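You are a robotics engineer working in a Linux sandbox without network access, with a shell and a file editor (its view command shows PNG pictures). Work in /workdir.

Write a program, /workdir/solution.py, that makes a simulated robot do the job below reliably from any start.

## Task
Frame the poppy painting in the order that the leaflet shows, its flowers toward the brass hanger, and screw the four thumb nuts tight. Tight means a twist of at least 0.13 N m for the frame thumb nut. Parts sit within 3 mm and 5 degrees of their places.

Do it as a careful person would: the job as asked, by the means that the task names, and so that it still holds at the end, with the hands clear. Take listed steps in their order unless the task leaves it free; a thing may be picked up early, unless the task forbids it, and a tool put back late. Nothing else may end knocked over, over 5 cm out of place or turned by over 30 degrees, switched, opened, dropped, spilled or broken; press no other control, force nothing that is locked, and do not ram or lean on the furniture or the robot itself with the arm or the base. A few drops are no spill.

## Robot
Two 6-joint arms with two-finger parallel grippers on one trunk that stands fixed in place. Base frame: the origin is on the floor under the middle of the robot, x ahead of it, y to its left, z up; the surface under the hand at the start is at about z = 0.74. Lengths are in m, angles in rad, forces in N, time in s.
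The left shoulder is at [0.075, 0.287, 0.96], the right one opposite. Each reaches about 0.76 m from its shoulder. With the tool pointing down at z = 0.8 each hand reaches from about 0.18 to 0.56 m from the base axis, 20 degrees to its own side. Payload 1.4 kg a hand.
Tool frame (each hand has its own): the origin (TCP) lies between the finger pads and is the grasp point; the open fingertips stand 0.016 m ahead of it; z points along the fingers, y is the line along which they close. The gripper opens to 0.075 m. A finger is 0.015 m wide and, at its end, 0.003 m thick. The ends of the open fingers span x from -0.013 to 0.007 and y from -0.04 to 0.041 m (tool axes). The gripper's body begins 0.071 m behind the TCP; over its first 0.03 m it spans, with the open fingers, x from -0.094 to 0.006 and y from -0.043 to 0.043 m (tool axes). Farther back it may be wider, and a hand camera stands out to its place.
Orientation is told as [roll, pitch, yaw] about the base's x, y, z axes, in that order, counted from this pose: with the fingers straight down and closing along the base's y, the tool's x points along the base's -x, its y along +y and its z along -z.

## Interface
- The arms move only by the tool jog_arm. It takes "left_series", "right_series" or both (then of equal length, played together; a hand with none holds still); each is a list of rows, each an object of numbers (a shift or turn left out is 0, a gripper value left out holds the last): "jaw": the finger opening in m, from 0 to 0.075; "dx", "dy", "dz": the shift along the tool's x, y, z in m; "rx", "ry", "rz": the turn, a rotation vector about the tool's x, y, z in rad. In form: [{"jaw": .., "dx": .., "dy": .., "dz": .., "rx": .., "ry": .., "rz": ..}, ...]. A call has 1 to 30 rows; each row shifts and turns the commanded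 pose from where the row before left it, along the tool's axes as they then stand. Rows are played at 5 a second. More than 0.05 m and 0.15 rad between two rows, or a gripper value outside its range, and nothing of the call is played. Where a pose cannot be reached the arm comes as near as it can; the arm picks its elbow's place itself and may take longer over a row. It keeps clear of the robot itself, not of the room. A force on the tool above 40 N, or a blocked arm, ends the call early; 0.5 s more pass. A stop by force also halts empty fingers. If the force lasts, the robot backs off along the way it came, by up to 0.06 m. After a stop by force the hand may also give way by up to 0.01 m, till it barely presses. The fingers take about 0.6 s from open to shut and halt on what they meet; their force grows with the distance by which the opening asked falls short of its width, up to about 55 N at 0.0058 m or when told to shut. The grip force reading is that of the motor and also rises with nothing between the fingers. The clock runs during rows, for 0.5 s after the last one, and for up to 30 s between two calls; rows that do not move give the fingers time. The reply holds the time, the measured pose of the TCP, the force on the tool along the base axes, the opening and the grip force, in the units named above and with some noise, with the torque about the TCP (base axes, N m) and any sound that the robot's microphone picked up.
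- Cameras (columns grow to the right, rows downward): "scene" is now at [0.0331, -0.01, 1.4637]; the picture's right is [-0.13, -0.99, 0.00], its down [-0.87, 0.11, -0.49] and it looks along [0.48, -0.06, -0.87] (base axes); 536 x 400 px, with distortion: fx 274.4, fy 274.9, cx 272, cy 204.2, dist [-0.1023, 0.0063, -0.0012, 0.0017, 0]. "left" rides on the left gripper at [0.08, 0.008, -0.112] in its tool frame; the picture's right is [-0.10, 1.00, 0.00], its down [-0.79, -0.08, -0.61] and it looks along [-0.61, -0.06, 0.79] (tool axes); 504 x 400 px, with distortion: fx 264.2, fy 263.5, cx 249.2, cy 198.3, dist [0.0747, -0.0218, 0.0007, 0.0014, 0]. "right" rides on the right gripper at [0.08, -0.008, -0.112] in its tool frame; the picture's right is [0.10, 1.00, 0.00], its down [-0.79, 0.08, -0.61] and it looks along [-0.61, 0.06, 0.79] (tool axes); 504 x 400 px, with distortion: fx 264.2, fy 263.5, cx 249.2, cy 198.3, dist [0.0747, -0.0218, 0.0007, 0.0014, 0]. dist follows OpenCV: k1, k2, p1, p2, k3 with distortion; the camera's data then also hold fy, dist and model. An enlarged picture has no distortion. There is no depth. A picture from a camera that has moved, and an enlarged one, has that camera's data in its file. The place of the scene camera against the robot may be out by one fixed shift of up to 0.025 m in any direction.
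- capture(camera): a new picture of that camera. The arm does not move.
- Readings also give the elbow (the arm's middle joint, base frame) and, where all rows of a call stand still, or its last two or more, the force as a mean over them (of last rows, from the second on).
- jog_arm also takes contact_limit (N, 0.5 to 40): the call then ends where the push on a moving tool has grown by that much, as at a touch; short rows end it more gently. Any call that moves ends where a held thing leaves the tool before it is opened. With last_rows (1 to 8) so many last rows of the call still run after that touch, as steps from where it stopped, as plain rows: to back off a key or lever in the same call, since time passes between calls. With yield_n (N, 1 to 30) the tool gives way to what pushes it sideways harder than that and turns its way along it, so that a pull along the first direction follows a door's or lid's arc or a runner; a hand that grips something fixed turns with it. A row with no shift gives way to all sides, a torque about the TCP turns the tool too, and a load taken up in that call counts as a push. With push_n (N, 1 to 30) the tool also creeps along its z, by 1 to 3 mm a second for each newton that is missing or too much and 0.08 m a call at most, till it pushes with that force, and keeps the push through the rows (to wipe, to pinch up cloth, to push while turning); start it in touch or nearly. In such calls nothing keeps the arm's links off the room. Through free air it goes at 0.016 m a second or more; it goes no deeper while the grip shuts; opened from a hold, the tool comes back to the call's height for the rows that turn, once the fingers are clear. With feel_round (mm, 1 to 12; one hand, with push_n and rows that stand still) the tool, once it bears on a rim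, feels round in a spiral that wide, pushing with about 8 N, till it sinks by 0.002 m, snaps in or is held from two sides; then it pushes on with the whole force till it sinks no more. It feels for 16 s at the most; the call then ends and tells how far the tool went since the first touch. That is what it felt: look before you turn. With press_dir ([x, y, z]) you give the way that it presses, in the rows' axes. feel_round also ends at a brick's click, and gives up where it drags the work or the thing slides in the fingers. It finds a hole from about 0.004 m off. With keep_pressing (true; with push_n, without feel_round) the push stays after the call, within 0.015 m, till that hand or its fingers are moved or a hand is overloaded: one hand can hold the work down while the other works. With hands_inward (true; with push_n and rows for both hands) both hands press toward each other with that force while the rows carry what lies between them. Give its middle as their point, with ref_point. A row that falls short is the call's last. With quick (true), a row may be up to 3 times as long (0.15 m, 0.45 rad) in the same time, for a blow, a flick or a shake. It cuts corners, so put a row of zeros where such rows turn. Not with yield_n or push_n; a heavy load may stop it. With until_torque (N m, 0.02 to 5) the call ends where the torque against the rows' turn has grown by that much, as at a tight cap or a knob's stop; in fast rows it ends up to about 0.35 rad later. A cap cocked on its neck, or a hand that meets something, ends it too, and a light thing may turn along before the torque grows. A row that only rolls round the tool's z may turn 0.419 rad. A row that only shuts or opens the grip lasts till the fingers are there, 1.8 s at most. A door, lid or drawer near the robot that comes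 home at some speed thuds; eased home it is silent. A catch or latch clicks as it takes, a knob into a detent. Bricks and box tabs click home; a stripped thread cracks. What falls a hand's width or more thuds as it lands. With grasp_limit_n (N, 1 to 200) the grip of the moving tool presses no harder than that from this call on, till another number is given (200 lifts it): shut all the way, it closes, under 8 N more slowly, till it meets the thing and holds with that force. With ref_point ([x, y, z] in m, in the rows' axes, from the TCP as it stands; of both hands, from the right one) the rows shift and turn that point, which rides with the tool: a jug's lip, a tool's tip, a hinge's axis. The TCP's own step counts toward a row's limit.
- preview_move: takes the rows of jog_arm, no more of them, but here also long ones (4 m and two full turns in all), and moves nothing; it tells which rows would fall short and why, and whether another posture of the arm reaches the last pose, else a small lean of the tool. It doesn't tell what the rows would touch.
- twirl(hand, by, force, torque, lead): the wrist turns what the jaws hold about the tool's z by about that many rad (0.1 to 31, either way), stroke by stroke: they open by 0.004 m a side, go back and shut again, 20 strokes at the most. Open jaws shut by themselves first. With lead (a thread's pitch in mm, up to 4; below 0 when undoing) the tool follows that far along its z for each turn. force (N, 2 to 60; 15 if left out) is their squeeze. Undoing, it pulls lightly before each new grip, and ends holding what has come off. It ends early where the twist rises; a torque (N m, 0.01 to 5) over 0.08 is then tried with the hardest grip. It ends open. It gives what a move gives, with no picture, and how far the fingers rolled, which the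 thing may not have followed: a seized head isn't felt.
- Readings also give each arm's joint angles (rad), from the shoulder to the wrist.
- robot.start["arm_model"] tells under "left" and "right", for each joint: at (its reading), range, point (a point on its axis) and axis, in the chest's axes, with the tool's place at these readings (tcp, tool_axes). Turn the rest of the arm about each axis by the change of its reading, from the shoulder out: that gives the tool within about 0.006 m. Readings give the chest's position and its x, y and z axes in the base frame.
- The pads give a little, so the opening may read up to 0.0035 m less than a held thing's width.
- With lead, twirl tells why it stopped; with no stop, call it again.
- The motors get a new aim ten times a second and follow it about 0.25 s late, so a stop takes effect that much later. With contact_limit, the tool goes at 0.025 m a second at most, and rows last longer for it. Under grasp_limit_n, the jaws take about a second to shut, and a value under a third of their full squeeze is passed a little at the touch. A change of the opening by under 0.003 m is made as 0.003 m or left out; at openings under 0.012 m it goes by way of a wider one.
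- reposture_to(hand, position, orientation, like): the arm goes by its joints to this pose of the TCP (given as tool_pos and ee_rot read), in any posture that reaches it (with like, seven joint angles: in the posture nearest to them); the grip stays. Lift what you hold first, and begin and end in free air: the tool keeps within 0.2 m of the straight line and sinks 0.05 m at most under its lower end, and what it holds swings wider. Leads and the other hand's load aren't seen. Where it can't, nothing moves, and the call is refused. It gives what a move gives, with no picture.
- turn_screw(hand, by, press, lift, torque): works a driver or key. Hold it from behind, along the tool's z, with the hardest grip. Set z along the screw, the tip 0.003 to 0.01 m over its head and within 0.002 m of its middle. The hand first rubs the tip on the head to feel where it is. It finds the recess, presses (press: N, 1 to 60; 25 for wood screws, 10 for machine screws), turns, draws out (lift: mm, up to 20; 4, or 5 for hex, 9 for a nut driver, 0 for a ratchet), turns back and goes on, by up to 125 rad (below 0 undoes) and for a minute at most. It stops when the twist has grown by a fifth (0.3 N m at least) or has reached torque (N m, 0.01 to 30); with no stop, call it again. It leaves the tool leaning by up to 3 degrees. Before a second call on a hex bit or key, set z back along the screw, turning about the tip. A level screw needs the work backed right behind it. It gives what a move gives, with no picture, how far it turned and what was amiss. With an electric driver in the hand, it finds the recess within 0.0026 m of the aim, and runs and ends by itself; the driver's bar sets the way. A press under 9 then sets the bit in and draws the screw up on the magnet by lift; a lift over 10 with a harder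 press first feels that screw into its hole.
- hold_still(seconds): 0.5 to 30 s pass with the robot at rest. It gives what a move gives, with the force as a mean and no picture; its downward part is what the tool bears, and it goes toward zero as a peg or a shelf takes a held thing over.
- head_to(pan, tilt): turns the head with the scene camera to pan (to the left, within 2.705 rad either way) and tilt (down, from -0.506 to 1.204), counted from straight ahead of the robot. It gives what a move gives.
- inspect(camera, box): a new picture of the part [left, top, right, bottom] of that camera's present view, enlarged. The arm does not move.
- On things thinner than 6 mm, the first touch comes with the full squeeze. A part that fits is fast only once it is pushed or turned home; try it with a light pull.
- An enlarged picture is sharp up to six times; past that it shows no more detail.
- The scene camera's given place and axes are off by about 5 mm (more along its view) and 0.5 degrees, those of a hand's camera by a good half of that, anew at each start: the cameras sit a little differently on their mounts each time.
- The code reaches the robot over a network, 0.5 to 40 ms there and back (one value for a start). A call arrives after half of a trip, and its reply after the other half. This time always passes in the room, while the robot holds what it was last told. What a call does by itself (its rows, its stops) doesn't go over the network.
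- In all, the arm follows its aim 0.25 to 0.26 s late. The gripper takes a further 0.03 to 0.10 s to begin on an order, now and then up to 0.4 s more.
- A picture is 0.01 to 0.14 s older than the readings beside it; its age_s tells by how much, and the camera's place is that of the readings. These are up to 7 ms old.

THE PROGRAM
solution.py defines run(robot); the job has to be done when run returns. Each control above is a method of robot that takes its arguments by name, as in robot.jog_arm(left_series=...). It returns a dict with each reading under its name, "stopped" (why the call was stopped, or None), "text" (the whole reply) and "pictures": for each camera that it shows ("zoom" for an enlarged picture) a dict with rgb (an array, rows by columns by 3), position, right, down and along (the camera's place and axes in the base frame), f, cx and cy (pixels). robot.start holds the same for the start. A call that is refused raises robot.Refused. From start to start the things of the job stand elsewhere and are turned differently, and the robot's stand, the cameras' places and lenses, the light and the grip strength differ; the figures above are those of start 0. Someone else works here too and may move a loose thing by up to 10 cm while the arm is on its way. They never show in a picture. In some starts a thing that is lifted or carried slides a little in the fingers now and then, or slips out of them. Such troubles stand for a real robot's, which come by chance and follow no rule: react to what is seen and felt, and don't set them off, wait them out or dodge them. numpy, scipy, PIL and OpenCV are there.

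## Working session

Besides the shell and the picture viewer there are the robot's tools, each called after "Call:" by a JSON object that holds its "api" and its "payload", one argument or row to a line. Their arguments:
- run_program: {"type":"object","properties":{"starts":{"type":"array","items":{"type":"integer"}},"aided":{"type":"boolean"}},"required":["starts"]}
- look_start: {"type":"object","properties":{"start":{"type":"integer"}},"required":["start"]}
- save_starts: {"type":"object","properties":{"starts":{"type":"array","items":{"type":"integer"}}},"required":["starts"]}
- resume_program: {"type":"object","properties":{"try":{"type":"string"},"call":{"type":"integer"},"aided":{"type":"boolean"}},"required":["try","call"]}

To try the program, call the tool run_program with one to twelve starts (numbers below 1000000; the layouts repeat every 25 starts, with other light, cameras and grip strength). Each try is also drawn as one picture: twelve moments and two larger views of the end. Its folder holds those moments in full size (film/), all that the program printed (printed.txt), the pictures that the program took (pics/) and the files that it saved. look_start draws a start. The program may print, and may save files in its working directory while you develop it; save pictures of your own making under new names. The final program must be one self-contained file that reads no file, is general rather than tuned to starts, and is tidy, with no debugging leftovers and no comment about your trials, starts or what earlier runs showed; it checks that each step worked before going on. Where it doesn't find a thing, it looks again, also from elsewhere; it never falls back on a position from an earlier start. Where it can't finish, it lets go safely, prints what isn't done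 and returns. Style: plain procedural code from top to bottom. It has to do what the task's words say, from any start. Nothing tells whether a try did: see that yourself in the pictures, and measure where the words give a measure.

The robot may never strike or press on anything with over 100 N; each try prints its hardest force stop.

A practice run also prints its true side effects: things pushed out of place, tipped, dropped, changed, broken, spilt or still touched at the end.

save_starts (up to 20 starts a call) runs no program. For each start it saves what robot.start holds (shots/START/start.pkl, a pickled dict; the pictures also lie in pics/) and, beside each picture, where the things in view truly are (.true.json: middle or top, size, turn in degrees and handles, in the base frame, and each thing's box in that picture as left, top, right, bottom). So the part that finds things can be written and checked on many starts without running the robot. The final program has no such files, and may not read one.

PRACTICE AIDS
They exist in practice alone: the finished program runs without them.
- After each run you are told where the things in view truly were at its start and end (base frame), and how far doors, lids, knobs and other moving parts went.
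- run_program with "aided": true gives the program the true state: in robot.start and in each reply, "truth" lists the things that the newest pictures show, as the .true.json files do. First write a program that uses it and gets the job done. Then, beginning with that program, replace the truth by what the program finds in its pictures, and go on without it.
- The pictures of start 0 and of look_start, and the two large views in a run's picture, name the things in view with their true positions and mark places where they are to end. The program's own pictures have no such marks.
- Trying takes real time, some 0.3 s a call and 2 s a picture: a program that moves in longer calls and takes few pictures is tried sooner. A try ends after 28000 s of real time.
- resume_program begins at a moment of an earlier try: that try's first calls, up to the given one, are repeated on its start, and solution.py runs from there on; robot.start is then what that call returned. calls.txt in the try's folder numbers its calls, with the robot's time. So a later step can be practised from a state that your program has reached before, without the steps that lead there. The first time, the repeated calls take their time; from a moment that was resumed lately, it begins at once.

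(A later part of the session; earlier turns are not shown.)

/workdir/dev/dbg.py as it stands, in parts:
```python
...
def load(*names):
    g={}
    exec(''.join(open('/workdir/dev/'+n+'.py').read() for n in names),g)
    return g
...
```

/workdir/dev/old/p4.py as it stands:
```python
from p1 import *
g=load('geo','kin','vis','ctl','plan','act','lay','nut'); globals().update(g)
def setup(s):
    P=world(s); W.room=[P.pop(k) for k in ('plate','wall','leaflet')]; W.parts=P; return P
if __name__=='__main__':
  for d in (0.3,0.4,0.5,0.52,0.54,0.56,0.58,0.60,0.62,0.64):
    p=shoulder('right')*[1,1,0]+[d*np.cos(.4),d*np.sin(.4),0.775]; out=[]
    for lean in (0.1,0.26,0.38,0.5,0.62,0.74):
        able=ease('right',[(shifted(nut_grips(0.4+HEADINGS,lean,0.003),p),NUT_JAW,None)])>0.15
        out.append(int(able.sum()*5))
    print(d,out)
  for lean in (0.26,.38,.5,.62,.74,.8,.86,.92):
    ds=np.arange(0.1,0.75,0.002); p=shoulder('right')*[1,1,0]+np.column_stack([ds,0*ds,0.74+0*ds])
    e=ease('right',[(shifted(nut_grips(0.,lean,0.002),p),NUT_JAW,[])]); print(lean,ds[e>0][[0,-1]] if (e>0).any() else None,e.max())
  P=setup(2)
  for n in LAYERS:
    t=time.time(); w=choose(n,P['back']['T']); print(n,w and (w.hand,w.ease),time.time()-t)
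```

```bash
cd /workdir; grep -vE "travel|spot|refit" runs/035_start2/trail.txt | cut -c1-175 | sed 's/np.float64//g' | head -150
```

```text
[269 474s 506r] SURVEY []  pic=6
[269 474s 506r] NUT nut 3 [ 219.66 -300.35  740.  ] ((0.694167728769534), (-1.660265821062334), 0.26) 
[270 480s 509r] stopped right why=["right hand out of reach, approached as far as the arm can: row 12 (row 12: the arm would meet the robot's body; short by 0.004 m and 0.0 ra
[273 483s 512r] nut seen [ 0.56 -0.75 -1.32] clarity=0.8806 pic=7
[275 485s 514r] nut seen [-0.65  0.99  0.89] clarity=0.8806 pic=8
[276 486s 514r] stopped right why=["right hand out of reach, approached as far as the arm can: row 2 (row 2: the arm would meet the robot's body; short by 0.003 m and 0.0 rad)
[277 486s 515r] nut seen [ 0.13 -0.78  0.38] clarity=0.9389 pic=9
[278 487s 515r] stopped right why=["right hand out of reach, approached as far as the arm can: row 1 (row 1: the arm would meet the robot's body; short by 0.005 m and 0.0 rad)
[278 487s 515r] straddle [-0.53  0.24 -9.42  4.79 -1.16  1.39] 
[279 490s 518r] jaw 0.0 0.022 40.3 
[279 490s 518r] SETBACK the fingers did not close on the part 
[279 490s 518r] MARK setback0 call 279 
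[292 499s 528r] SURVEY []  pic=15
[292 499s 528r] NUT nut 3 [ 239.26 -306.09  740.  ] ((0.800261646571345), (-1.1683990406947407), 0.26) 
[294 506s 532r] nut seen [ 1.34 -0.4  -2.34] clarity=0.9556 pic=16
[296 508s 533r] nut seen [-0.44  0.09  1.84] clarity=0.9972 pic=17
[297 509s 534r] stopped right why=["right hand out of reach, approached as far as the arm can: row 2 (row 2: the arm would meet the robot's body; short by 0.004 m and 0.0 rad)
[298 509s 535r] nut seen [-0.23 -0.04  0.01] clarity=1.0 pic=18
[299 510s 535r] stopped right why=["right hand out of reach, approached as far as the arm can: row 2 (row 2: the arm would meet the robot's body; short by 0.003 m and 0.0 rad)
[299 510s 535r] straddle [ -0.53  -1.23  -2.7    2.71  -0.89 -12.81] 
[300 512s 538r] jaw 0.0208 0.022 23.7 
[301 514s 540r] MARK nut0_held call 301 
[304 520s 547r] locate right share=0.8571 count=115 off=[-2.29 -3.48  0.16  3.35  3.41 -6.1 ] pic=19
[304 520s 547r] locate right share=0.9231 count=98 off=[-0.48 -0.01  0.59 -2.43  0.04 -1.22] pic=21
[305 520s 548r] nut seen [ 0.48  0.47 -0.85] clarity=0.8833 pic=22
[308 524s 553r] down 1.8973716846790722 
[309 525s 557r] down 0.3056787137701855 
[309 525s 557r] touch -0.8802842141859071 6.099879516186513 
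[311 526s 561r] nut seen [ 0.19  0.03 -0.1 ] clarity=0.875 pic=23
[313 529s 564r] pin [0.  0.8 0. ] score=0.5362 pic=24
[315 532s 568r] pin [1.2 0.6 0. ] score=0.8834 pic=25
[317 535s 571r] pin [-0.3  0.   0. ] score=0.878 pic=26
[319 538s 576r] pin [-0.1  0.1  0. ] score=0.8714 pic=27
[319 538s 576r] over stud [ 0.11  0.37  0.81  3.42 -4.17 -5.69] 
[320 541s 581r] ON STUD 0 -5.5944885940873785 [ 0.92  0.23 -6.36] 
[321 541s 581r] TRUE nut [0.534, -0.158, 0.787] yaw 29.0 tilt 0 [0.78, 0.793] back [493. -59.] -105.0 
[323 544s 584r] MARK nut0_on call 323 
[323 544s 584r] SCREW 0 0.26 2.200590865488306 -1.639133488899219 
[325 546s 586r] nut seen [ 4.58  2.6  -1.31] clarity=0.95 pic=28
[327 548s 588r] nut seen [-1.3   0.72  0.4 ] clarity=0.9472 pic=29
[329 549s 588r] nut seen [-0.22  0.39 -0.39] clarity=0.9389 pic=30
[330 550s 589r] straddle [-1.3   0.19  0.93  0.58  3.12 10.12] 
[332 552s 590r] nut seen [-1.02 -1.16  0.98] clarity=0.9639 pic=31
[334 554s 592r] nut seen [-0.58  2.01  0.29] clarity=0.9417 pic=32
[336 556s 593r] nut seen [-2.3   1.41  0.68] clarity=0.8972 pic=33
[336 556s 593r] shifts [-1.02 -1.16  0.98  0.    0.    0.   -0.58  2.01  0.29 -2.3   1.41  0.68] 
[337 559s 599r] jaw 0.0214 0.022 9.6 
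[338 562s 608r] TURN 0 0.61 -1.639133488899219 twist=0.05 rise=-0.0 jaw=0.0214
[340 564s 610r] TRUE nut [0.534, -0.158, 0.786] yaw 169.0 tilt 0 [0.78, 0.793] back [493. -59.] -105.0 
[342 566s 613r] nut seen [1.26 0.01 0.59] clarity=0.8722 pic=34
[343 570s 618r] jaw 0.0214 0.022 10.4 
[344 573s 627r] TURN 0 1.22 -1.639133488899219 twist=0.08 rise=0.0 jaw=0.0214
[346 574s 629r] TRUE nut [0.534, -0.159, 0.786] yaw -51.0 tilt 0 [0.779, 0.792] back [493. -60.] -105.0 
[348 577s 631r] nut seen [-1.38 -0.86 -0.53] clarity=0.8861 pic=35
[349 580s 638r] jaw 0.0214 0.022 9.3 
[350 583s 651r] TURN 0 1.83 -1.639133488899219 twist=0.07 rise=-0.0 jaw=0.0214
[352 585s 656r] TRUE nut [0.534, -0.159, 0.785] yaw 92.0 tilt 0 [0.779, 0.792] back [493. -60.] -105.0 
[354 588s 658r] nut seen [-0.38  0.35 -0.04] clarity=0.8833 pic=36
[355 591s 663r] jaw 0.0211 0.022 10.9 
[356 594s 673r] TURN 0 2.44 -1.639133488899219 twist=0.08 rise=0.0 jaw=0.0201
[358 596s 677r] TRUE nut [0.533, -0.159, 0.785] yaw -117.0 tilt 0 [0.778, 0.791] back [493. -60.] -106.0 
[360 599s 679r] nut seen [-0.34 -0.65  0.38] clarity=0.8778 pic=37
[361 602s 684r] jaw 0.0201 0.022 11.7 
[362 605s 693r] TURN 0 3.06 -1.639133488899219 twist=0.1 rise=0.0 jaw=0.0201
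[364 607s 696r] TRUE nut [0.533, -0.159, 0.784] yaw 19.0 tilt 0 [0.778, 0.791] back [493. -60.] -106.0 
[366 610s 698r] nut seen [ 0.35  0.02 -0.38] clarity=0.8972 pic=38
[367 613s 704r] jaw 0.0205 0.022 11.6 
[368 616s 712r] TURN 0 3.67 -1.639133488899219 twist=0.1 rise=0.0 jaw=0.0205
[370 618s 717r] TRUE nut [0.533, -0.159, 0.784] yaw 157.0 tilt 0 [0.777, 0.79] back [493. -60.] -106.0 
[372 621s 720r] nut seen [-0.17 -0.09  0.22] clarity=0.8778 pic=39
[373 624s 726r] jaw 0.0208 0.022 11.9 
[374 627s 736r] TURN 0 4.28 -1.639133488899219 twist=0.09 rise=0.0 jaw=0.0205
[376 628s 738r] TRUE nut [0.534, -0.159, 0.783] yaw -65.0 tilt 0 [0.777, 0.79] back [493. -60.] -105.0 
[378 631s 740r] nut seen [ 0.61  0.7  -0.36] clarity=0.8722 pic=40
[379 634s 747r] jaw 0.0211 0.022 11.3 
[380 638s 756r] TURN 0 4.89 -1.639133488899219 twist=0.03 rise=-0.0 jaw=0.0211
[382 640s 760r] TRUE nut [0.533, -0.159, 0.783] yaw 75.0 tilt 0 [0.776, 0.789] back [493. -60.] -106.0 
[384 642s 763r] nut seen [-0.52 -0.79  0.16] clarity=0.8917 pic=41
[385 646s 770r] jaw 0.0211 0.022 11.3 
[386 649s 779r] TURN 0 5.50 -1.639133488899219 twist=0.1 rise=0.0 jaw=0.0211
[388 651s 783r] TRUE nut [0.534, -0.159, 0.782] yaw -144.0 tilt 0 [0.776, 0.789] back [493. -60.] -105.0 
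[390 654s 785r] nut seen [0.51 0.33 0.07] clarity=0.8694 pic=42
[391 656s 791r] jaw 0.0208 0.022 52.1 
[392 657s 795r] TURN 0 5.55 1.900590865488306 twist=0.06 rise=-0.02 jaw=0.0208
[393 658s 799r] TURN 0 5.60 1.6005908654883059 twist=0.06 rise=-0.02 jaw=0.0208
[394 660s 803r] TURN 0 5.64 1.3005908654883058 twist=0.1 rise=0.02 jaw=0.0208
[395 661s 807r] TURN 0 5.69 1.0005908654883058 twist=0.11 rise=0.03 jaw=0.0208
[396 662s 811r] TURN 0 5.74 0.7005908654883057 twist=0.06 rise=-0.02 jaw=0.0208
[397 664s 815r] TURN 0 5.79 0.40059086548830575 twist=0.05 rise=-0.03 jaw=0.0208
[398 665s 818r] TURN 0 5.83 0.10059086548830576 twist=0.06 rise=-0.02 jaw=0.0208
[399 666s 821r] TURN 0 5.88 -0.19940913451169423 twist=0.11 rise=0.03 jaw=0.0208
[400 667s 824r] TURN 0 5.93 -0.4994091345116942 twist=0.07 rise=-0.01 jaw=0.0208
[401 668s 828r] TURN 0 5.98 -0.7994091345116943 twist=0.1 rise=0.02 jaw=0.0208
[402 670s 832r] TURN 0 6.03 -1.0994091345116943 twist=0.16 rise=0.08 jaw=0.0208
[403 671s 835r] TURN 0 6.06 -1.3394091345116943 twist=0.23 rise=0.15 jaw=0.0208
[404 672s 837r] TURN 0 6.09 -1.486075801178361 twist=0.23 rise=0.15 jaw=0.0205
[405 673s 840r] TURN 0 6.11 -1.6327424678450277 twist=0.06 rise=-0.02 jaw=0.0198
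[407 675s 845r] TRUE nut [0.534, -0.161, 0.782] yaw 12.0 tilt 0 [0.775, 0.788] back [494. -61.] -106.0 
[409 678s 847r] nut seen [ 0.3  -1.15  0.25] clarity=0.8861 pic=43
[410 680s 853r] jaw 0.0192 0.022 52.1 
[411 681s 858r] TURN 0 6.16 1.900590865488306 twist=0.45 rise=0.37 jaw=0.0192
[413 682s 860r] TRUE nut [0.535, -0.16, 0.782] yaw -1.0 tilt 0 [0.775, 0.788] back [495. -61.] -106.0 
[415 684s 861r] locate right share=0.7826 count=93 off=[-0.1   0.08 -2.68 -0.91  3.65 11.87] pic=44
[415 684s 861r] locate right share=0.7739 count=92 off=[-0.32 -0.31 -2.31 -0.94  1.47  9.05] pic=45
[415 684s 862r] locate right share=0.7739 count=92 off=[ 0.04  0.16 -0.37  0.54  1.33  0.41] pic=47
[415 684s 862r] MARK nut0_tight call 415 
[415 684s 862r] NUT nut 0 [ 454. -498.  740.] ((1.0), (-0.465676003784858), 0.26) 
[417 690s 867r] nut seen [ 5.6   1.3  -0.57] clarity=0.9444 pic=48
[419 692s 869r] nut seen [-1.05  0.94  0.27] clarity=0.9222 pic=49
[421 694s 870r] nut seen [0.29 0.99 0.18] clarity=0.8944 pic=50
[422 694s 870r] straddle [ 0.97  2.3  -0.48  0.59  1.03  6.49] 
[423 697s 873r] jaw 0.0205 0.022 22.4 
[424 698s 875r] MARK nut1_held call 424 
[426 703s 881r] locate right share=0.6538 count=106 off=[-3.82 -1.1   0.66 -1.36  8.11  3.47] pic=51
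[426 703s 881r] locate right share=0.6642 count=95 off=[ 0.07  0.01 -0.15  1.02 -0.21 -0.13] pic=53
[427 703s 882r] nut seen [ 2.55  1.59 -2.37] clarity=0.8694 pic=54
[430 707s 888r] down 3.8635559399468056 
[431 708s 891r] down 0.178036425897532 
[431 708s 891r] touch -1.8131137709909775 5.292227042916875 
[433 710s 894r] nut seen [ 0.02  0.01 -0.06] clarity=0.8944 pic=55
[435 712s 898r] pin [0.1 1.4 0. ] score=0.8378 pic=56
[437 715s 904r] pin [0.5 0.1 0. ] score=0.8815 pic=57
[439 718s 908r] pin [0.1 0.4 0. ] score=0.8777 pic=58
[441 721s 913r] pin [ 0.2 -0.3  0. ] score=0.8718 pic=59
[443 724s 917r] pin [0.1 0.  0. ] score=0.8763 pic=60
[443 724s 917r] over stud [ 0.28 -0.64 -0.01 -3.9   1.3  -3.81] 
[444 727s 925r] ON STUD 0 -5.347190943431703 [ 0.17  0.58 -6.16] 
[445 727s 925r] TRUE nut [0.41, -0.124, 0.787] yaw 50.0 tilt 0 [0.78, 0.793] back [495. -61.] -106.0 
[447 730s 929r] MARK nut1_on call 447 
[447 730s 929r] SCREW 3 0.26 2.3754680972281985 -1.37698979455961 
[449 733s 931r] nut seen [ 4.38  1.32 -0.97] clarity=0.9278 pic=61
[451 735s 933r] nut seen [-0.59 -1.07  0.19] clarity=0.8667 pic=62
[453 736s 935r] nut seen [-0.28 -0.21  0.4 ] clarity=0.85 pic=63
[454 737s 936r] straddle [  0.69  -1.43   1.33  -1.93  -2.43 -10.02] 
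[456 738s 938r] nut seen [-1.09 -0.66 -1.04] clarity=0.9694 pic=64
[458 741s 940r] nut seen [-1.22  3.43  0.2 ] clarity=0.8944 pic=65
[460 742s 942r] nut seen [-3.16  2.84 -0.55] clarity=0.9417 pic=66
[460 742s 942r] shifts [-1.09 -0.66 -1.04  0.    0.    0.   -1.22  3.43  0.2  -3.16  2.84 -0.55] 
[461 746s 949r] jaw 0.0214 0.022 11.1 
[462 749s 958r] TURN 3 0.60 -1.3769897945596101 twist=0.04 rise=-0.0 jaw=0.0214
[464 750s 961r] TRUE nut [0.41, -0.125, 0.786] yaw -162.0 tilt 0 [0.78, 0.793] back [495. -61.] -106.0 
[466 753s 964r] nut seen [-0.16 -0.19  0.09] clarity=0.9556 pic=67
[467 756s 969r] jaw 0.0205 0.022 10.2 
[468 759s 980r] TURN 3 1.19 -1.3769897945596101 twist=0.08 rise=0.0 jaw=0.0201
[470 760s 983r] TRUE nut [0.409, -0.125, 0.786] yaw -12.0 tilt 0 [0.779, 0.792] back [495. -61.] -106.0 
[472 763s 986r] nut seen [-0.29 -0.2  -0.09] clarity=0.9472 pic=68
[473 766s 992r] jaw 0.0208 0.022 10.2 
[474 769s 1001r] TURN 3 1.79 -1.3769897945596101 twist=0.06 rise=-0.0 jaw=0.0208
[476 771s 1004r] TRUE nut [0.409, -0.125, 0.785] yaw 132.0 tilt 0 [0.779, 0.792] back [494. -61.] -106.0 
[478 774s 1007r] nut seen [-0.22 -0.25  0.22] clarity=0.9472 pic=69
```

View /workdir/runs/035_start2/film.png

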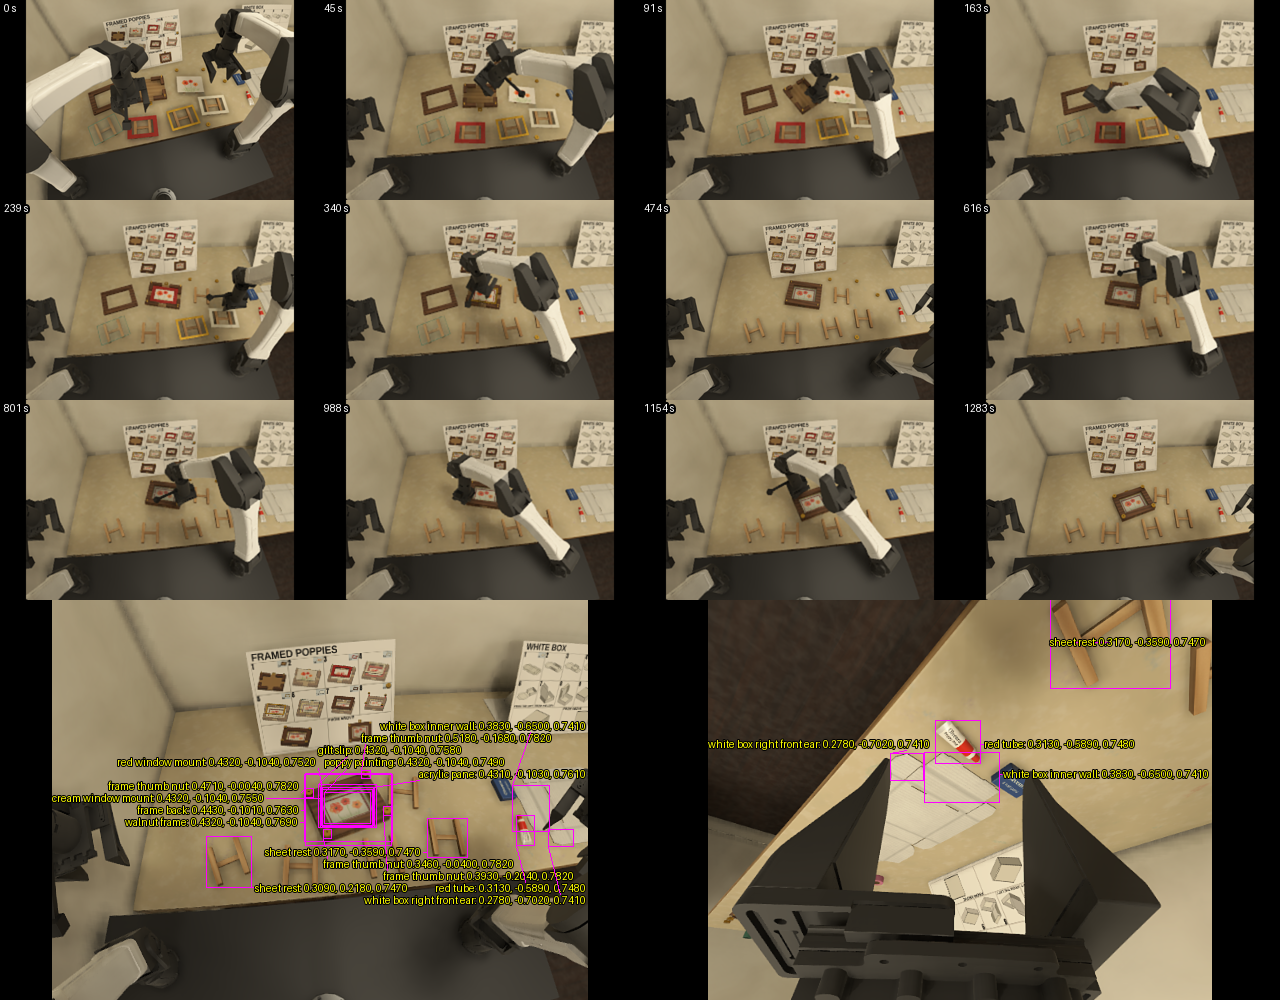

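```bash
cd /workdir; awk '/MARK nut1_on/{f=1} f' runs/035_start2/trail.txt | grep -E "TURN . (5.9|6)|SLIDE|SCREW|ON STUD|touch|stopped|NUT|shifts|MARK|TRUE back" | cut -c1-175 | sed 's/np.float64//g' ; grep -B1 -A0 "MARK nut._tight" runs/035_start2/trail.txt | head -0; grep "TRUE nut" runs/035_start2/trail.txt | awk 'NR%1==0' | tail -3
```

```text
[447 730s 929r] MARK nut1_on call 447 
[447 730s 929r] SCREW 3 0.26 2.3754680972281985 -1.37698979455961 
[460 742s 942r] shifts [-1.09 -0.66 -1.04  0.    0.    0.   -1.22  3.43  0.2  -3.16  2.84 -0.55] 
[526 852s 1198r] TURN 3 5.90 -0.9045319027718015 twist=0.06 rise=-0.025 jaw=0.0195
[527 854s 1203r] TURN 3 5.94 -1.2045319027718016 twist=0.08 rise=0.0 jaw=0.0195
[528 855s 1206r] TURN 3 5.97 -1.37698979455961 twist=0.02 rise=-0.06 jaw=0.0195
[534 862s 1220r] TURN 3 6.02 2.0754680972281987 twist=0.07 rise=-0.01 jaw=0.0205
[535 863s 1225r] TURN 3 6.07 1.7754680972281986 twist=0.12 rise=0.04 jaw=0.0201
[536 864s 1229r] TURN 3 6.11 1.4821347638948652 twist=0.4 rise=0.32 jaw=0.0201
[540 867s 1233r] MARK nut1_tight call 540 
[540 867s 1233r] NUT nut 2 [ 565.88 -401.33  740.  ] ((1.0), (-0.19769397249206963), 0.26) 
[549 880s 1245r] MARK nut2_held call 549 
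[555 889s 1263r] touch -0.4923298890535388 3.036973151267608 
[568 908s 1293r] ON STUD 0 0.8960838803478075 [-0.67  0.46 -0.81] 
[576 917s 1309r] ON STUD 0.0012 -5.291214737865903 [ 1.08  0.96 -6.11] 
[579 920s 1313r] MARK nut2_on call 579 
[579 920s 1313r] SCREW 2 0.26 2.5389879887287945 -1.0389369778595812 
[592 931s 1323r] shifts [ 0.44 -2.39 -0.12  0.    0.    0.   -1.18  0.89  0.58 -2.02  0.89  0.07] 
[669 1057s 1626r] TURN 2 5.93 1.0389879887287945 twist=0.08 rise=0.01 jaw=0.0192
[670 1058s 1631r] TURN 2 5.98 0.7389879887287945 twist=0.12 rise=0.05 jaw=0.0192
[671 1059s 1635r] TURN 2 6.03 0.4589879887287944 twist=0.08 rise=0.005 jaw=0.0192
[672 1060s 1639r] TURN 2 6.07 0.15898798872879444 twist=0.17 rise=0.09 jaw=0.0192
[673 1062s 1645r] TURN 2 6.11 -0.06767867793787222 twist=0.34 rise=0.26 jaw=0.0192
[677 1065s 1650r] MARK nut2_tight call 677 
[677 1065s 1651r] SLIDE right 6 6 [ 430.52 -114.29] -75.04264523310584 
[690 1087s 1703r] TRUE back [0.445, -0.098, 0.763] yaw -74.0 tilt 0 [0.74, 0.785] in back [ 0. 12. 23.] back (array([ 433., -101.]), -74.0) 
[690 1087s 1703r] NUT nut 1 [ 594.92 -236.2   740.  ] ((0.42591393059999283), (0.11871924285809425), 0.26) 
[699 1101s 1715r] MARK nut3_held call 699 
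[705 1109s 1730r] touch 0.6026563591360958 3.923214418334764 
[718 1127s 1760r] ON STUD 0 0.8013876974529571 [ 1.35 -0.87 -0.88] 
[730 1142s 1783r] ON STUD 0.0012 -5.048763480299569 [ 1.73  0.93 -5.9 ] 
[733 1145s 1787r] MARK nut3_on call 733 
[733 1145s 1787r] SCREW 1 0.26 2.5529630282279454 -1.2867613261595794 
[746 1158s 1798r] shifts [-0.78 -1.79 -0.83  0.    0.    0.   -1.54  1.55  0.26 -3.76  1.5  -0.56] 
[810 1270s 2168r] TURN 1 5.93 -0.1270369717720548 twist=0.1 rise=0.02 jaw=0.0195
[811 1271s 2176r] TURN 1 5.97 -0.4270369717720548 twist=0.1 rise=0.02 jaw=0.0195
[812 1272s 2187r] TURN 1 6.02 -0.7270369717720548 twist=0.1 rise=0.015 jaw=0.0195
[813 1273s 2198r] TURN 1 6.07 -1.0270369717720549 twist=0.22 rise=0.13 jaw=0.0195
[814 1274s 2205r] TURN 1 6.10 -1.2003703051053882 twist=0.34 rise=0.25 jaw=0.0195
[818 1277s 2217r] MARK nut3_tight call 818 
[792 1242s 2028r] TRUE nut [0.47, -0.004, 0.783] yaw -28.0 tilt 0 [0.776, 0.789] back [ 431. -104.] -74.0 
[798 1254s 2073r] TRUE nut [0.47, -0.004, 0.782] yaw 120.0 tilt 0 [0.776, 0.789] back [ 431. -104.] -74.0 
[816 1275s 2212r] TRUE nut [0.471, -0.004, 0.782] yaw -90.0 tilt 0 [0.775, 0.788] back [ 431. -104.] -74.0 
```

```bash
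cd /workdir; grep -c SOUND runs/035_start2/trail.txt; grep -E "\] (P|-0)" runs/034_start2/trail.txt | cut -d' ' -f4- | cut -c1-170 | head -100
```

```text
0
P -0.3 0.76 0 0.0 x 0.200 the arm would meet the robot's body 0.006 dist -0.036 margin 0.34 [ 121. -300. 1221.  244. -300. 1000.  244. -300.  926.] 
P -0.3 0.76 0 0.26 x 0.290 the arm would meet the robot's body 0.005 dist 0.000 margin 0.45 [ 137. -300. 1218.  271. -300. 1004.  290. -300.  932.] 
P -0.3 0.76 0 0.6 x 0.310 the arm would meet the robot's body 0.007 dist -0.007 margin 0.19 [ 124. -300. 1220.  211. -300.  983.  252. -300.  922.] 
P -0.3 0.76 -0.8 0.26 x 0.260 the arm would meet the robot's body 0.009 dist -0.008 margin 0.35 [ 117. -300. 1221.  246. -300. 1005.  260. -300.  932.] 
P -0.3 0.76 -1.57 0.26 x 0.200 the arm would meet the robot's body 0.01 dist -0.017 margin 0.17 [  73. -300. 1224.  200. -300. 1006.  200. -300.  932.] 
P -0.3 0.76 -1.57 0.5 x 0.200 the arm would meet the robot's body 0.01 dist -0.017 margin 0.17 [  98. -289. 1223.  211. -256. 1000.  200. -259.  927.] 
P -0.3 0.76 1.57 0.26 x 0.200 the arm would meet the robot's body 0.011 dist -0.017 margin 0.17 [  73. -300. 1224.  200. -300. 1006.  200. -300.  932.] 
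P -0.3 0.76 1.57 0.7 x 0.230 joint 6 at its end (1 is at the shoulder 0.009 dist 0.013 margin -0.03 [ 150. -339. 1212.  251. -383.  986.  230. -373.  916.] 
P -0.3 0.76 0.8 0.5 x 0.260 the arm would meet the robot's body 0.009 dist -0.022 margin 0.21 [  99. -307. 1223.  210. -326.  998.  231. -329.  927.] 
P -0.3 0.82 0 0.0 x 0.220 the arm would meet the robot's body 0.008 dist 0.024 margin 0.51 [  72. -300. 1224.  264. -300. 1060.  264. -300.  986.] 
P -0.3 0.82 0 0.26 x 0.230 the arm would meet the robot's body 0.011 dist -0.004 margin 0.33 [   8. -300. 1214.  211. -300. 1064.  230. -300.  992.] 
P -0.3 0.82 0 0.6 x 0.300 the arm would meet the robot's body 0.008 dist -0.017 margin 0.25 [  17. -300. 1216.  201. -300. 1043.  242. -300.  982.] 
P -0.3 0.82 -0.8 0.26 x 0.200 the arm would meet the robot's body 0.004 dist -0.018 margin 0.26 [ -25. -300. 1202.  186. -300. 1065.  200. -300.  992.] 
P -0.3 0.82 -1.57 0.26 x 0.200 the arm would meet the robot's body 0.004 dist -0.017 margin 0.30 [  -8. -300. 1209.  200. -300. 1066.  200. -300.  992.] 
P -0.3 0.82 -1.57 0.5 x 0.200 the arm would meet the robot's body 0.006 dist -0.017 margin 0.17 [  21. -311. 1217.  211. -256. 1060.  200. -259.  987.] 
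P -0.3 0.82 1.57 0.26 x 0.200 the arm would meet the robot's body 0.004 dist -0.017 margin 0.30 [  -8. -300. 1209.  200. -300. 1066.  200. -300.  992.] 
P -0.3 0.82 1.57 0.7 x 0.230 joint 6 at its end (1 is at the shoulder 0.009 dist 0.013 margin -0.03 [  87. -312. 1224.  251. -383. 1046.  230. -373.  976.] 
P -0.3 0.82 0.8 0.5 x 0.210 the arm would meet the robot's body 0.004 dist -0.034 margin 0.18 [ -47. -274. 1190.  162. -325. 1058.  181. -329.  987.] 
P -0.3 0.92 0 0.0 x 0.190 the arm would meet the robot's body 0.004 dist 0.019 margin 0.39 [ -14. -300. 1207.  234. -300. 1160.  234. -300. 1086.] 
P -0.3 0.92 0 0.26 x 0.230 the arm would meet the robot's body 0.007 dist 0.062 margin 0.59 [ -39. -300. 1195.  211. -300. 1164.  230. -300. 1092.] 
P -0.3 0.92 0 0.6 x 0.280 the arm would meet the robot's body 0.004 dist 0.053 margin 0.50 [ -69. -300. 1178.  181. -300. 1143.  222. -300. 1082.] 
P -0.3 0.92 -0.8 0.26 x 0.160 the arm would meet the robot's body 0.01 dist 0.002 margin 0.32 [-105. -300. 1148.  146. -300. 1165.  160. -300. 1092.] 
P -0.3 0.92 -1.57 0.26 x 0.160 the arm would meet the robot's body 0.012 dist 0.002 margin 0.18 [ -92. -300. 1160.  160. -300. 1166.  160. -300. 1092.] 
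P -0.3 0.92 -1.57 0.5 x 0.160 the arm would meet the robot's body 0.01 dist 0.002 margin 0.05 [ -59. -349. 1178.  174. -253. 1159.  160. -259. 1087.] 
P -0.3 0.92 1.57 0.26 x 0.160 the arm would meet the robot's body 0.012 dist 0.002 margin 0.18 [ -92. -300. 1160.  160. -300. 1166.  160. -300. 1092.] 
P -0.3 0.92 1.57 0.7 x 0.230 joint 6 at its end (1 is at the shoulder 0.009 dist 0.041 margin -0.03 [  30. -287. 1219.  251. -383. 1146.  230. -373. 1076.] 
P -0.3 0.92 0.8 0.5 x 0.180 the arm would meet the robot's body 0.004 dist 0.002 margin 0.37 [-105. -247. 1140.  135. -324. 1159.  151. -329. 1087.] 
P -0.12 0.76 0 0.0 x 0.160 the arm would meet the robot's body 0.011 dist -0.036 margin 0.53 [ 119. -226. 1213.  204. -120. 1000.  204. -120.  926.] 
P -0.12 0.76 0 0.26 x 0.290 the arm would meet the robot's body 0.005 dist 0.000 margin 0.73 [ 156. -225. 1204.  278. -129. 1004.  290. -120.  932.] 
P -0.12 0.76 0 0.6 x 0.310 the arm would meet the robot's body 0.008 dist -0.007 margin 0.52 [ 139. -226. 1209.  228. -143.  988.  252. -120.  922.] 
P -0.12 0.76 -0.8 0.26 x 0.260 the arm would meet the robot's body 0.009 dist -0.008 margin 0.53 [ 145. -223. 1206.  259. -120. 1006.  260. -120.  932.] 
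P -0.12 0.76 1.57 0.26 x 0.200 the arm would meet the robot's body 0.011 dist -0.017 margin 0.46 [ 108. -239. 1218.  191. -132. 1004.  200. -120.  932.] 
P -0.12 0.76 1.57 0.7 x 0.200 the arm would meet the robot's body 0.011 dist -0.017 margin 0.16 [ 109. -262. 1221.  173. -214.  981.  200. -193.  916.] 
P -0.12 0.76 0.8 0.5 x 0.260 the arm would meet the robot's body 0.009 dist -0.022 margin 0.37 [ 119. -248. 1217.  205. -173.  992.  231. -149.  927.] 
P -0.12 0.76 2.2 0.26 x 0.240 the arm would meet the robot's body 0.005 dist -0.012 margin 0.62 [ 133. -227. 1210.  238. -122. 1006.  240. -120.  932.] 
P -0.12 0.82 0 0.0 x 0.160 the arm would meet the robot's body 0.013 dist -0.013 margin 0.61 [  84. -270. 1223.  204. -120. 1060.  204. -120.  986.] 
P -0.12 0.82 0 0.26 x 0.170 the arm would meet the robot's body 0.011 dist -0.017 margin 0.51 [  62. -296. 1224.  164. -129. 1065.  170. -120.  992.] 
P -0.12 0.82 0 0.6 x 0.300 the arm would meet the robot's body 0.006 dist -0.017 margin 0.56 [  90. -271. 1223.  219. -143. 1049.  242. -120.  982.] 
P -0.12 0.82 -0.8 0.26 x 0.200 the arm would meet the robot's body 0.004 dist -0.018 margin 0.34 [  81. -273. 1224.  202. -118. 1066.  200. -120.  992.] 
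P -0.12 0.82 1.57 0.26 x 0.200 the arm would meet the robot's body 0.004 dist -0.017 margin 0.55 [  71. -286. 1224.  191. -132. 1064.  200. -120.  992.] 
P -0.12 0.82 1.57 0.7 x 0.200 the arm would meet the robot's body 0.01 dist -0.017 margin 0.25 [  29. -323. 1217.  173. -214. 1041.  200. -193.  976.] 
P -0.12 0.82 0.8 0.5 x 0.210 the arm would meet the robot's body 0.004 dist -0.034 margin 0.32 [  40. -324. 1219.  159. -177. 1052.  181. -149.  987.] 
P -0.12 0.82 2.2 0.26 x 0.200 the arm would meet the robot's body 0.013 dist -0.022 margin 0.59 [  76. -279. 1224.  197. -124. 1066.  200. -120.  992.] 
-0.12 0.92 0 0.0 none every row is in reach 
-0.12 0.92 0 0.26 none every row is in reach 
-0.12 0.92 0 0.6 none every row is in reach 
-0.12 0.92 -0.8 0.26 none every row is in reach 
-0.12 0.92 1.57 0.26 none every row is in reach 
-0.12 0.92 1.57 0.7 none every row is in reach 
-0.12 0.92 0.8 0.5 none every row is in reach 
-0.12 0.92 2.2 0.26 none every row is in reach 
P -0.45 0.76 0 0.0 x 0.160 the arm would meet the robot's body 0.012 dist -0.013 margin 0.43 [ 115. -357. 1217.  204. -450. 1000.  204. -450.  926.] 
P -0.45 0.76 0 0.26 x 0.180 the arm would meet the robot's body 0.012 dist -0.016 margin 0.33 [  92. -340. 1222.  172. -441. 1005.  180. -450.  932.] 
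P -0.45 0.76 0 0.6 x 0.210 the arm would meet the robot's body 0.005 dist -0.012 margin 0.20 [  86. -342. 1222.  139. -429.  992.  152. -450.  922.] 
P -0.45 0.76 -0.8 0.26 x 0.260 the arm would meet the robot's body 0.009 dist -0.008 margin 0.53 [ 134. -355. 1214.  245. -439. 1004.  260. -450.  932.] 
P -0.45 0.76 -1.57 0.26 x 0.200 the arm would meet the robot's body 0.01 dist -0.011 margin 0.37 [ 102. -344. 1221.  190. -439. 1005.  200. -450.  932.] 
P -0.45 0.76 -1.57 0.5 x 0.200 the arm would meet the robot's body 0.01 dist -0.017 margin 0.22 [  93. -326. 1223.  181. -394.  997.  200. -409.  927.] 
P -0.45 0.76 1.57 0.26 x 0.340 joint 6 at its end (1 is at the shoulder 0.008 dist 0.100 margin -0.02 [ 195. -372. 1188.  348. -455. 1005.  340. -450.  932.] 
P -0.45 0.76 0.8 0.5 x 0.200 the arm would meet the robot's body 0.011 dist -0.006 margin 0.21 [ 107. -375. 1215.  176. -488. 1000.  171. -479.  927.] 
P -0.45 0.76 -2.2 0.26 x 0.200 the arm would meet the robot's body 0.008 dist -0.006 margin 0.41 [ 106. -349. 1220.  198. -447. 1006.  200. -450.  932.] 
P -0.45 0.82 0 0.0 x 0.160 the arm would meet the robot's body 0.012 dist -0.013 margin 0.52 [  71. -312. 1224.  204. -450. 1060.  204. -450.  986.] 
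P -0.45 0.82 0 0.26 x 0.170 the arm would meet the robot's body 0.011 dist -0.017 margin 0.41 [  46. -280. 1220.  163. -441. 1065.  170. -450.  992.] 
P -0.45 0.82 0 0.6 x 0.190 the arm would meet the robot's body 0.01 dist -0.022 margin 0.29 [  39. -257. 1215.  123. -431. 1053.  132. -450.  982.] 
P -0.45 0.82 -0.8 0.26 x 0.150 the arm would meet the robot's body 0.01 dist -0.007 margin 0.35 [  37. -261. 1216.  140. -434. 1064.  150. -450.  992.] 
P -0.45 0.82 -1.57 0.26 x 0.190 the arm would meet the robot's body 0.011 dist -0.006 margin 0.44 [  51. -290. 1222.  180. -439. 1065.  190. -450.  992.] 
P -0.45 0.82 -1.57 0.5 x 0.200 the arm would meet the robot's body 0.006 dist -0.017 margin 0.32 [  27. -274. 1217.  181. -394. 1057.  200. -409.  987.] 
P -0.45 0.82 1.57 0.26 x 0.340 joint 6 at its end (1 is at the shoulder 0.008 dist 0.100 margin -0.02 [ 163. -355. 1205.  348. -455. 1065.  340. -450.  992.] 
P -0.45 0.82 0.8 0.5 x 0.190 the arm would meet the robot's body 0.01 dist -0.011 margin 0.16 [  73. -322. 1224.  167. -489. 1060.  161. -479.  987.] 
P -0.45 0.82 -2.2 0.26 x 0.190 the arm would meet the robot's body 0.005 dist -0.012 margin 0.48 [  58. -297. 1223.  187. -446. 1066.  190. -450.  992.] 
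-0.45 0.92 0 0.0 none every row is in reach 
-0.45 0.92 0 0.26 none every row is in reach 
-0.45 0.92 0 0.6 none every row is in reach 
-0.45 0.92 -0.8 0.26 none every row is in reach 
-0.45 0.92 -1.57 0.26 none every row is in reach 
P -0.45 0.92 -1.57 0.5 x 0.130 the arm would meet the robot's body 0.008 dist 0.021 margin 0.51 [ -23. -171. 1159.  113. -383. 1154.  130. -409. 1087.] 
P -0.45 0.92 1.57 0.26 x 0.340 joint 6 at its end (1 is at the shoulder 0.008 dist 0.100 margin -0.02 [ 131. -338. 1217.  348. -455. 1165.  340. -450. 1092.] 
P -0.45 0.92 0.8 0.5 x 0.150 joint 6 at its end (1 is at the shoulder 0.007 dist 0.003 margin -0.04 [  48. -264. 1218.  127. -496. 1159.  121. -479. 1087.] 
-0.45 0.92 -2.2 0.26 none every row is in reach 
```

```bash
cd /workdir; python3 - <<'E'
import json,glob,numpy as np
for s in range(25):
    f=glob.glob(f'shots/{s}/**/*scene*.true.json',recursive=True)
    if not f: continue
    d=json.load(open(f[0])); t=d if isinstance(d,list) else d.get('things',d)
    print(s,[np.round(x['centre'][:2],3).tolist() for x in t if x['name']=='frame thumb nut'],[ (x['name'][:4],round(x['centre'][0],2)) for x in t if x['name']!='frame thumb nut' and x['name']!='sheet rest' and x['centre'][0]<0.285])
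E
```

```text
0 [[0.618, -0.473], [0.641, -0.182], [0.597, -0.321]] [('gilt', 0.28)]
1 [[0.381, -0.321], [0.322, -0.183], [0.449, -0.02], [0.547, -0.231]] [('red ', 0.24), ('crea', 0.23), ('gilt', 0.25), ('acry', 0.28), ('red ', 0.26), ('whit', 0.23)]
2 [[0.567, -0.397], [0.22, -0.294], [0.596, -0.232], [0.454, -0.494]] [('red ', 0.28), ('gilt', 0.28)]
3 [[0.485, -0.305], [0.548, -0.342], [0.624, -0.174], [0.334, -0.312]] [('whit', 0.28)]
4 [[0.335, -0.338], [0.588, -0.058], [0.567, -0.301], [0.636, -0.067]] []
5 [[0.598, -0.038], [0.613, -0.25], [0.486, -0.379], [0.527, -0.3]] []
6 [[0.677, -0.24], [0.462, -0.444], [0.489, -0.266], [0.506, -0.461]] []
7 [[0.747, -0.304], [0.318, -0.287], [0.559, -0.421], [0.523, -0.254]] []
8 [[0.709, -0.306], [0.441, -0.227], [0.453, -0.46], [0.527, -0.45]] []
9 [[0.521, -0.094], [0.542, -0.267], [0.585, -0.378], [0.346, -0.313]] [('red ', 0.24), ('crea', 0.23), ('gilt', 0.24), ('acry', 0.28)]
10 [[0.561, -0.399], [0.458, -0.253], [0.512, -0.399], [0.662, -0.184]] []
11 [[0.497, -0.369], [0.514, -0.444], [0.574, -0.2], [0.71, -0.526]] []
12 [[0.388, -0.345], [0.545, -0.32], [0.661, -0.363], [0.73, -0.252]] [('whit', 0.28)]
13 [[0.389, -0.275], [0.557, -0.392], [0.64, -0.356], [0.678, -0.29]] [('crea', 0.28), ('whit', 0.28)]
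14 [[0.269, -0.166], [0.269, -0.346], [0.561, -0.397], [0.694, -0.408]] []
15 [[0.545, -0.287], [0.496, -0.266], [0.479, -0.224], [0.569, -0.356]] []
16 [[0.415, -0.424], [0.413, -0.311], [0.471, -0.515], [0.448, -0.471]] [('red ', 0.27)]
17 [[0.576, -0.042], [0.274, -0.12], [0.407, -0.347], [0.656, -0.277]] [('crea', 0.27)]
18 [[0.428, -0.178], [0.491, -0.437], [0.618, -0.262], [0.552, -0.435]] [('red ', 0.28), ('whit', 0.28)]
19 [[0.282, -0.223], [0.767, -0.293], [0.574, -0.349], [0.42, -0.356]] []
20 [[0.456, -0.105], [0.536, -0.245], [0.527, -0.329], [0.602, -0.289]] []
21 [[0.438, -0.337], [0.57, -0.051], [0.653, -0.285], [0.334, -0.422]] [('red ', 0.25), ('crea', 0.24), ('gilt', 0.24), ('acry', 0.27)]
22 [[0.41, -0.447], [0.42, -0.499], [0.476, -0.505], [0.436, -0.227]] [('red ', 0.28), ('gilt', 0.28), ('acry', 0.27)]
23 [[0.476, -0.231], [0.422, -0.241], [0.561, -0.175], [0.548, -0.047]] [('red ', 0.24), ('crea', 0.23), ('gilt', 0.25), ('acry', 0.24)]
24 [[0.57, -0.169], [0.525, -0.398], [0.633, -0.003], [0.441, -0.397]] [('acry', 0.28)]
```

```bash
cd /workdir; python3 - <<'E'
import json,glob,numpy as np
mine={'frame back','poppy painting','red window mount','cream window mount','gilt slip','acrylic pane','walnut frame','frame thumb nut','sheet rest'}
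for s in range(25):
    t=[]
    for f in glob.glob(f'shots/{s}/**/*.true.json',recursive=True):
        d=json.load(open(f)); t+=d if isinstance(d,list) else d.get('things',d)
    o={x['name']:x for x in t if x['name'] not in mine}
    top=sorted(o.values(),key=lambda x:-x['centre'][1])[:3]
    print(s,[(x['name'][-14:],np.round(x['centre'][:2],2).tolist()) for x in top])
E
cat dev/p11.py dev/p4.py | head -70
```

```text
0 [('red tube', [0.31, -0.54])]
1 [('blue tin', [0.4, -0.44]), ('red tube', [0.26, -0.44]), ('box inner wall', [0.33, -0.5])]
2 []
3 [('red tube', [0.31, -0.44]), ('box inner wall', [0.38, -0.5]), ('e box wall top', [0.38, -0.53])]
4 [('red tube', [0.36, -0.44]), ('box inner wall', [0.43, -0.5]), ('ight front ear', [0.33, -0.55])]
5 [('red tube', [0.36, -0.44]), ('ight front ear', [0.33, -0.55])]
6 []
7 [('red tube', [0.41, -0.49]), ('ight front ear', [0.38, -0.6])]
8 []
9 []
10 []
11 []
12 [('red tube', [0.31, -0.44]), ('box inner wall', [0.38, -0.5]), ('e box wall top', [0.38, -0.53])]
13 [('red tube', [0.31, -0.54]), ('box inner wall', [0.38, -0.6]), ('ight front ear', [0.28, -0.65])]
14 [('red tube', [0.36, -0.54]), ('box inner wall', [0.43, -0.6]), ('ight front ear', [0.33, -0.65])]
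15 [('red tube', [0.41, -0.44]), ('box inner wall', [0.48, -0.5]), ('ight front ear', [0.38, -0.55])]
16 []
17 []
18 [('red tube', [0.31, -0.54]), ('box inner wall', [0.38, -0.6]), ('e box wall top', [0.38, -0.63])]
19 [('red tube', [0.36, -0.44]), ('box inner wall', [0.43, -0.5]), ('ight front ear', [0.33, -0.55])]
20 []
21 []
22 []
23 []
24 []
from p4 import *
for s in map(int,sys.argv[1:]):
    P=setup(s); out=[]
    for n in LAYERS: del P[n]
    for n in [n for n in P if P[n]['kind']=='nut']:
        sc,hd,ln=nut_pick('right',place_of(n),obstacles([n]))
        out.append('%.3f: %.2f hd %5.2f l %.2f'%(reach_to('right',place_of(n)),sc,hd-bearing('right',place_of(n)),ln))
    print(s,' | '.join(out))
from p1 import *
g=load('geo','kin','vis','ctl','plan','act','find','shove','lay','nut'); g['trail']=lambda *a,**k:None; globals().update(g)
def setup(s):
    P=world(s); W.room=[dict(P.pop(k),filling=[]) for k in ('plate','wall','leaflet')]; W.parts=P; W.laid=[]; W.last='right'; W.tight=[]; W.started=[]
    W.arms={h:SimpleNamespace(model=MODEL_MEAN*0,load=None) for h in SIDE}
    return P
```

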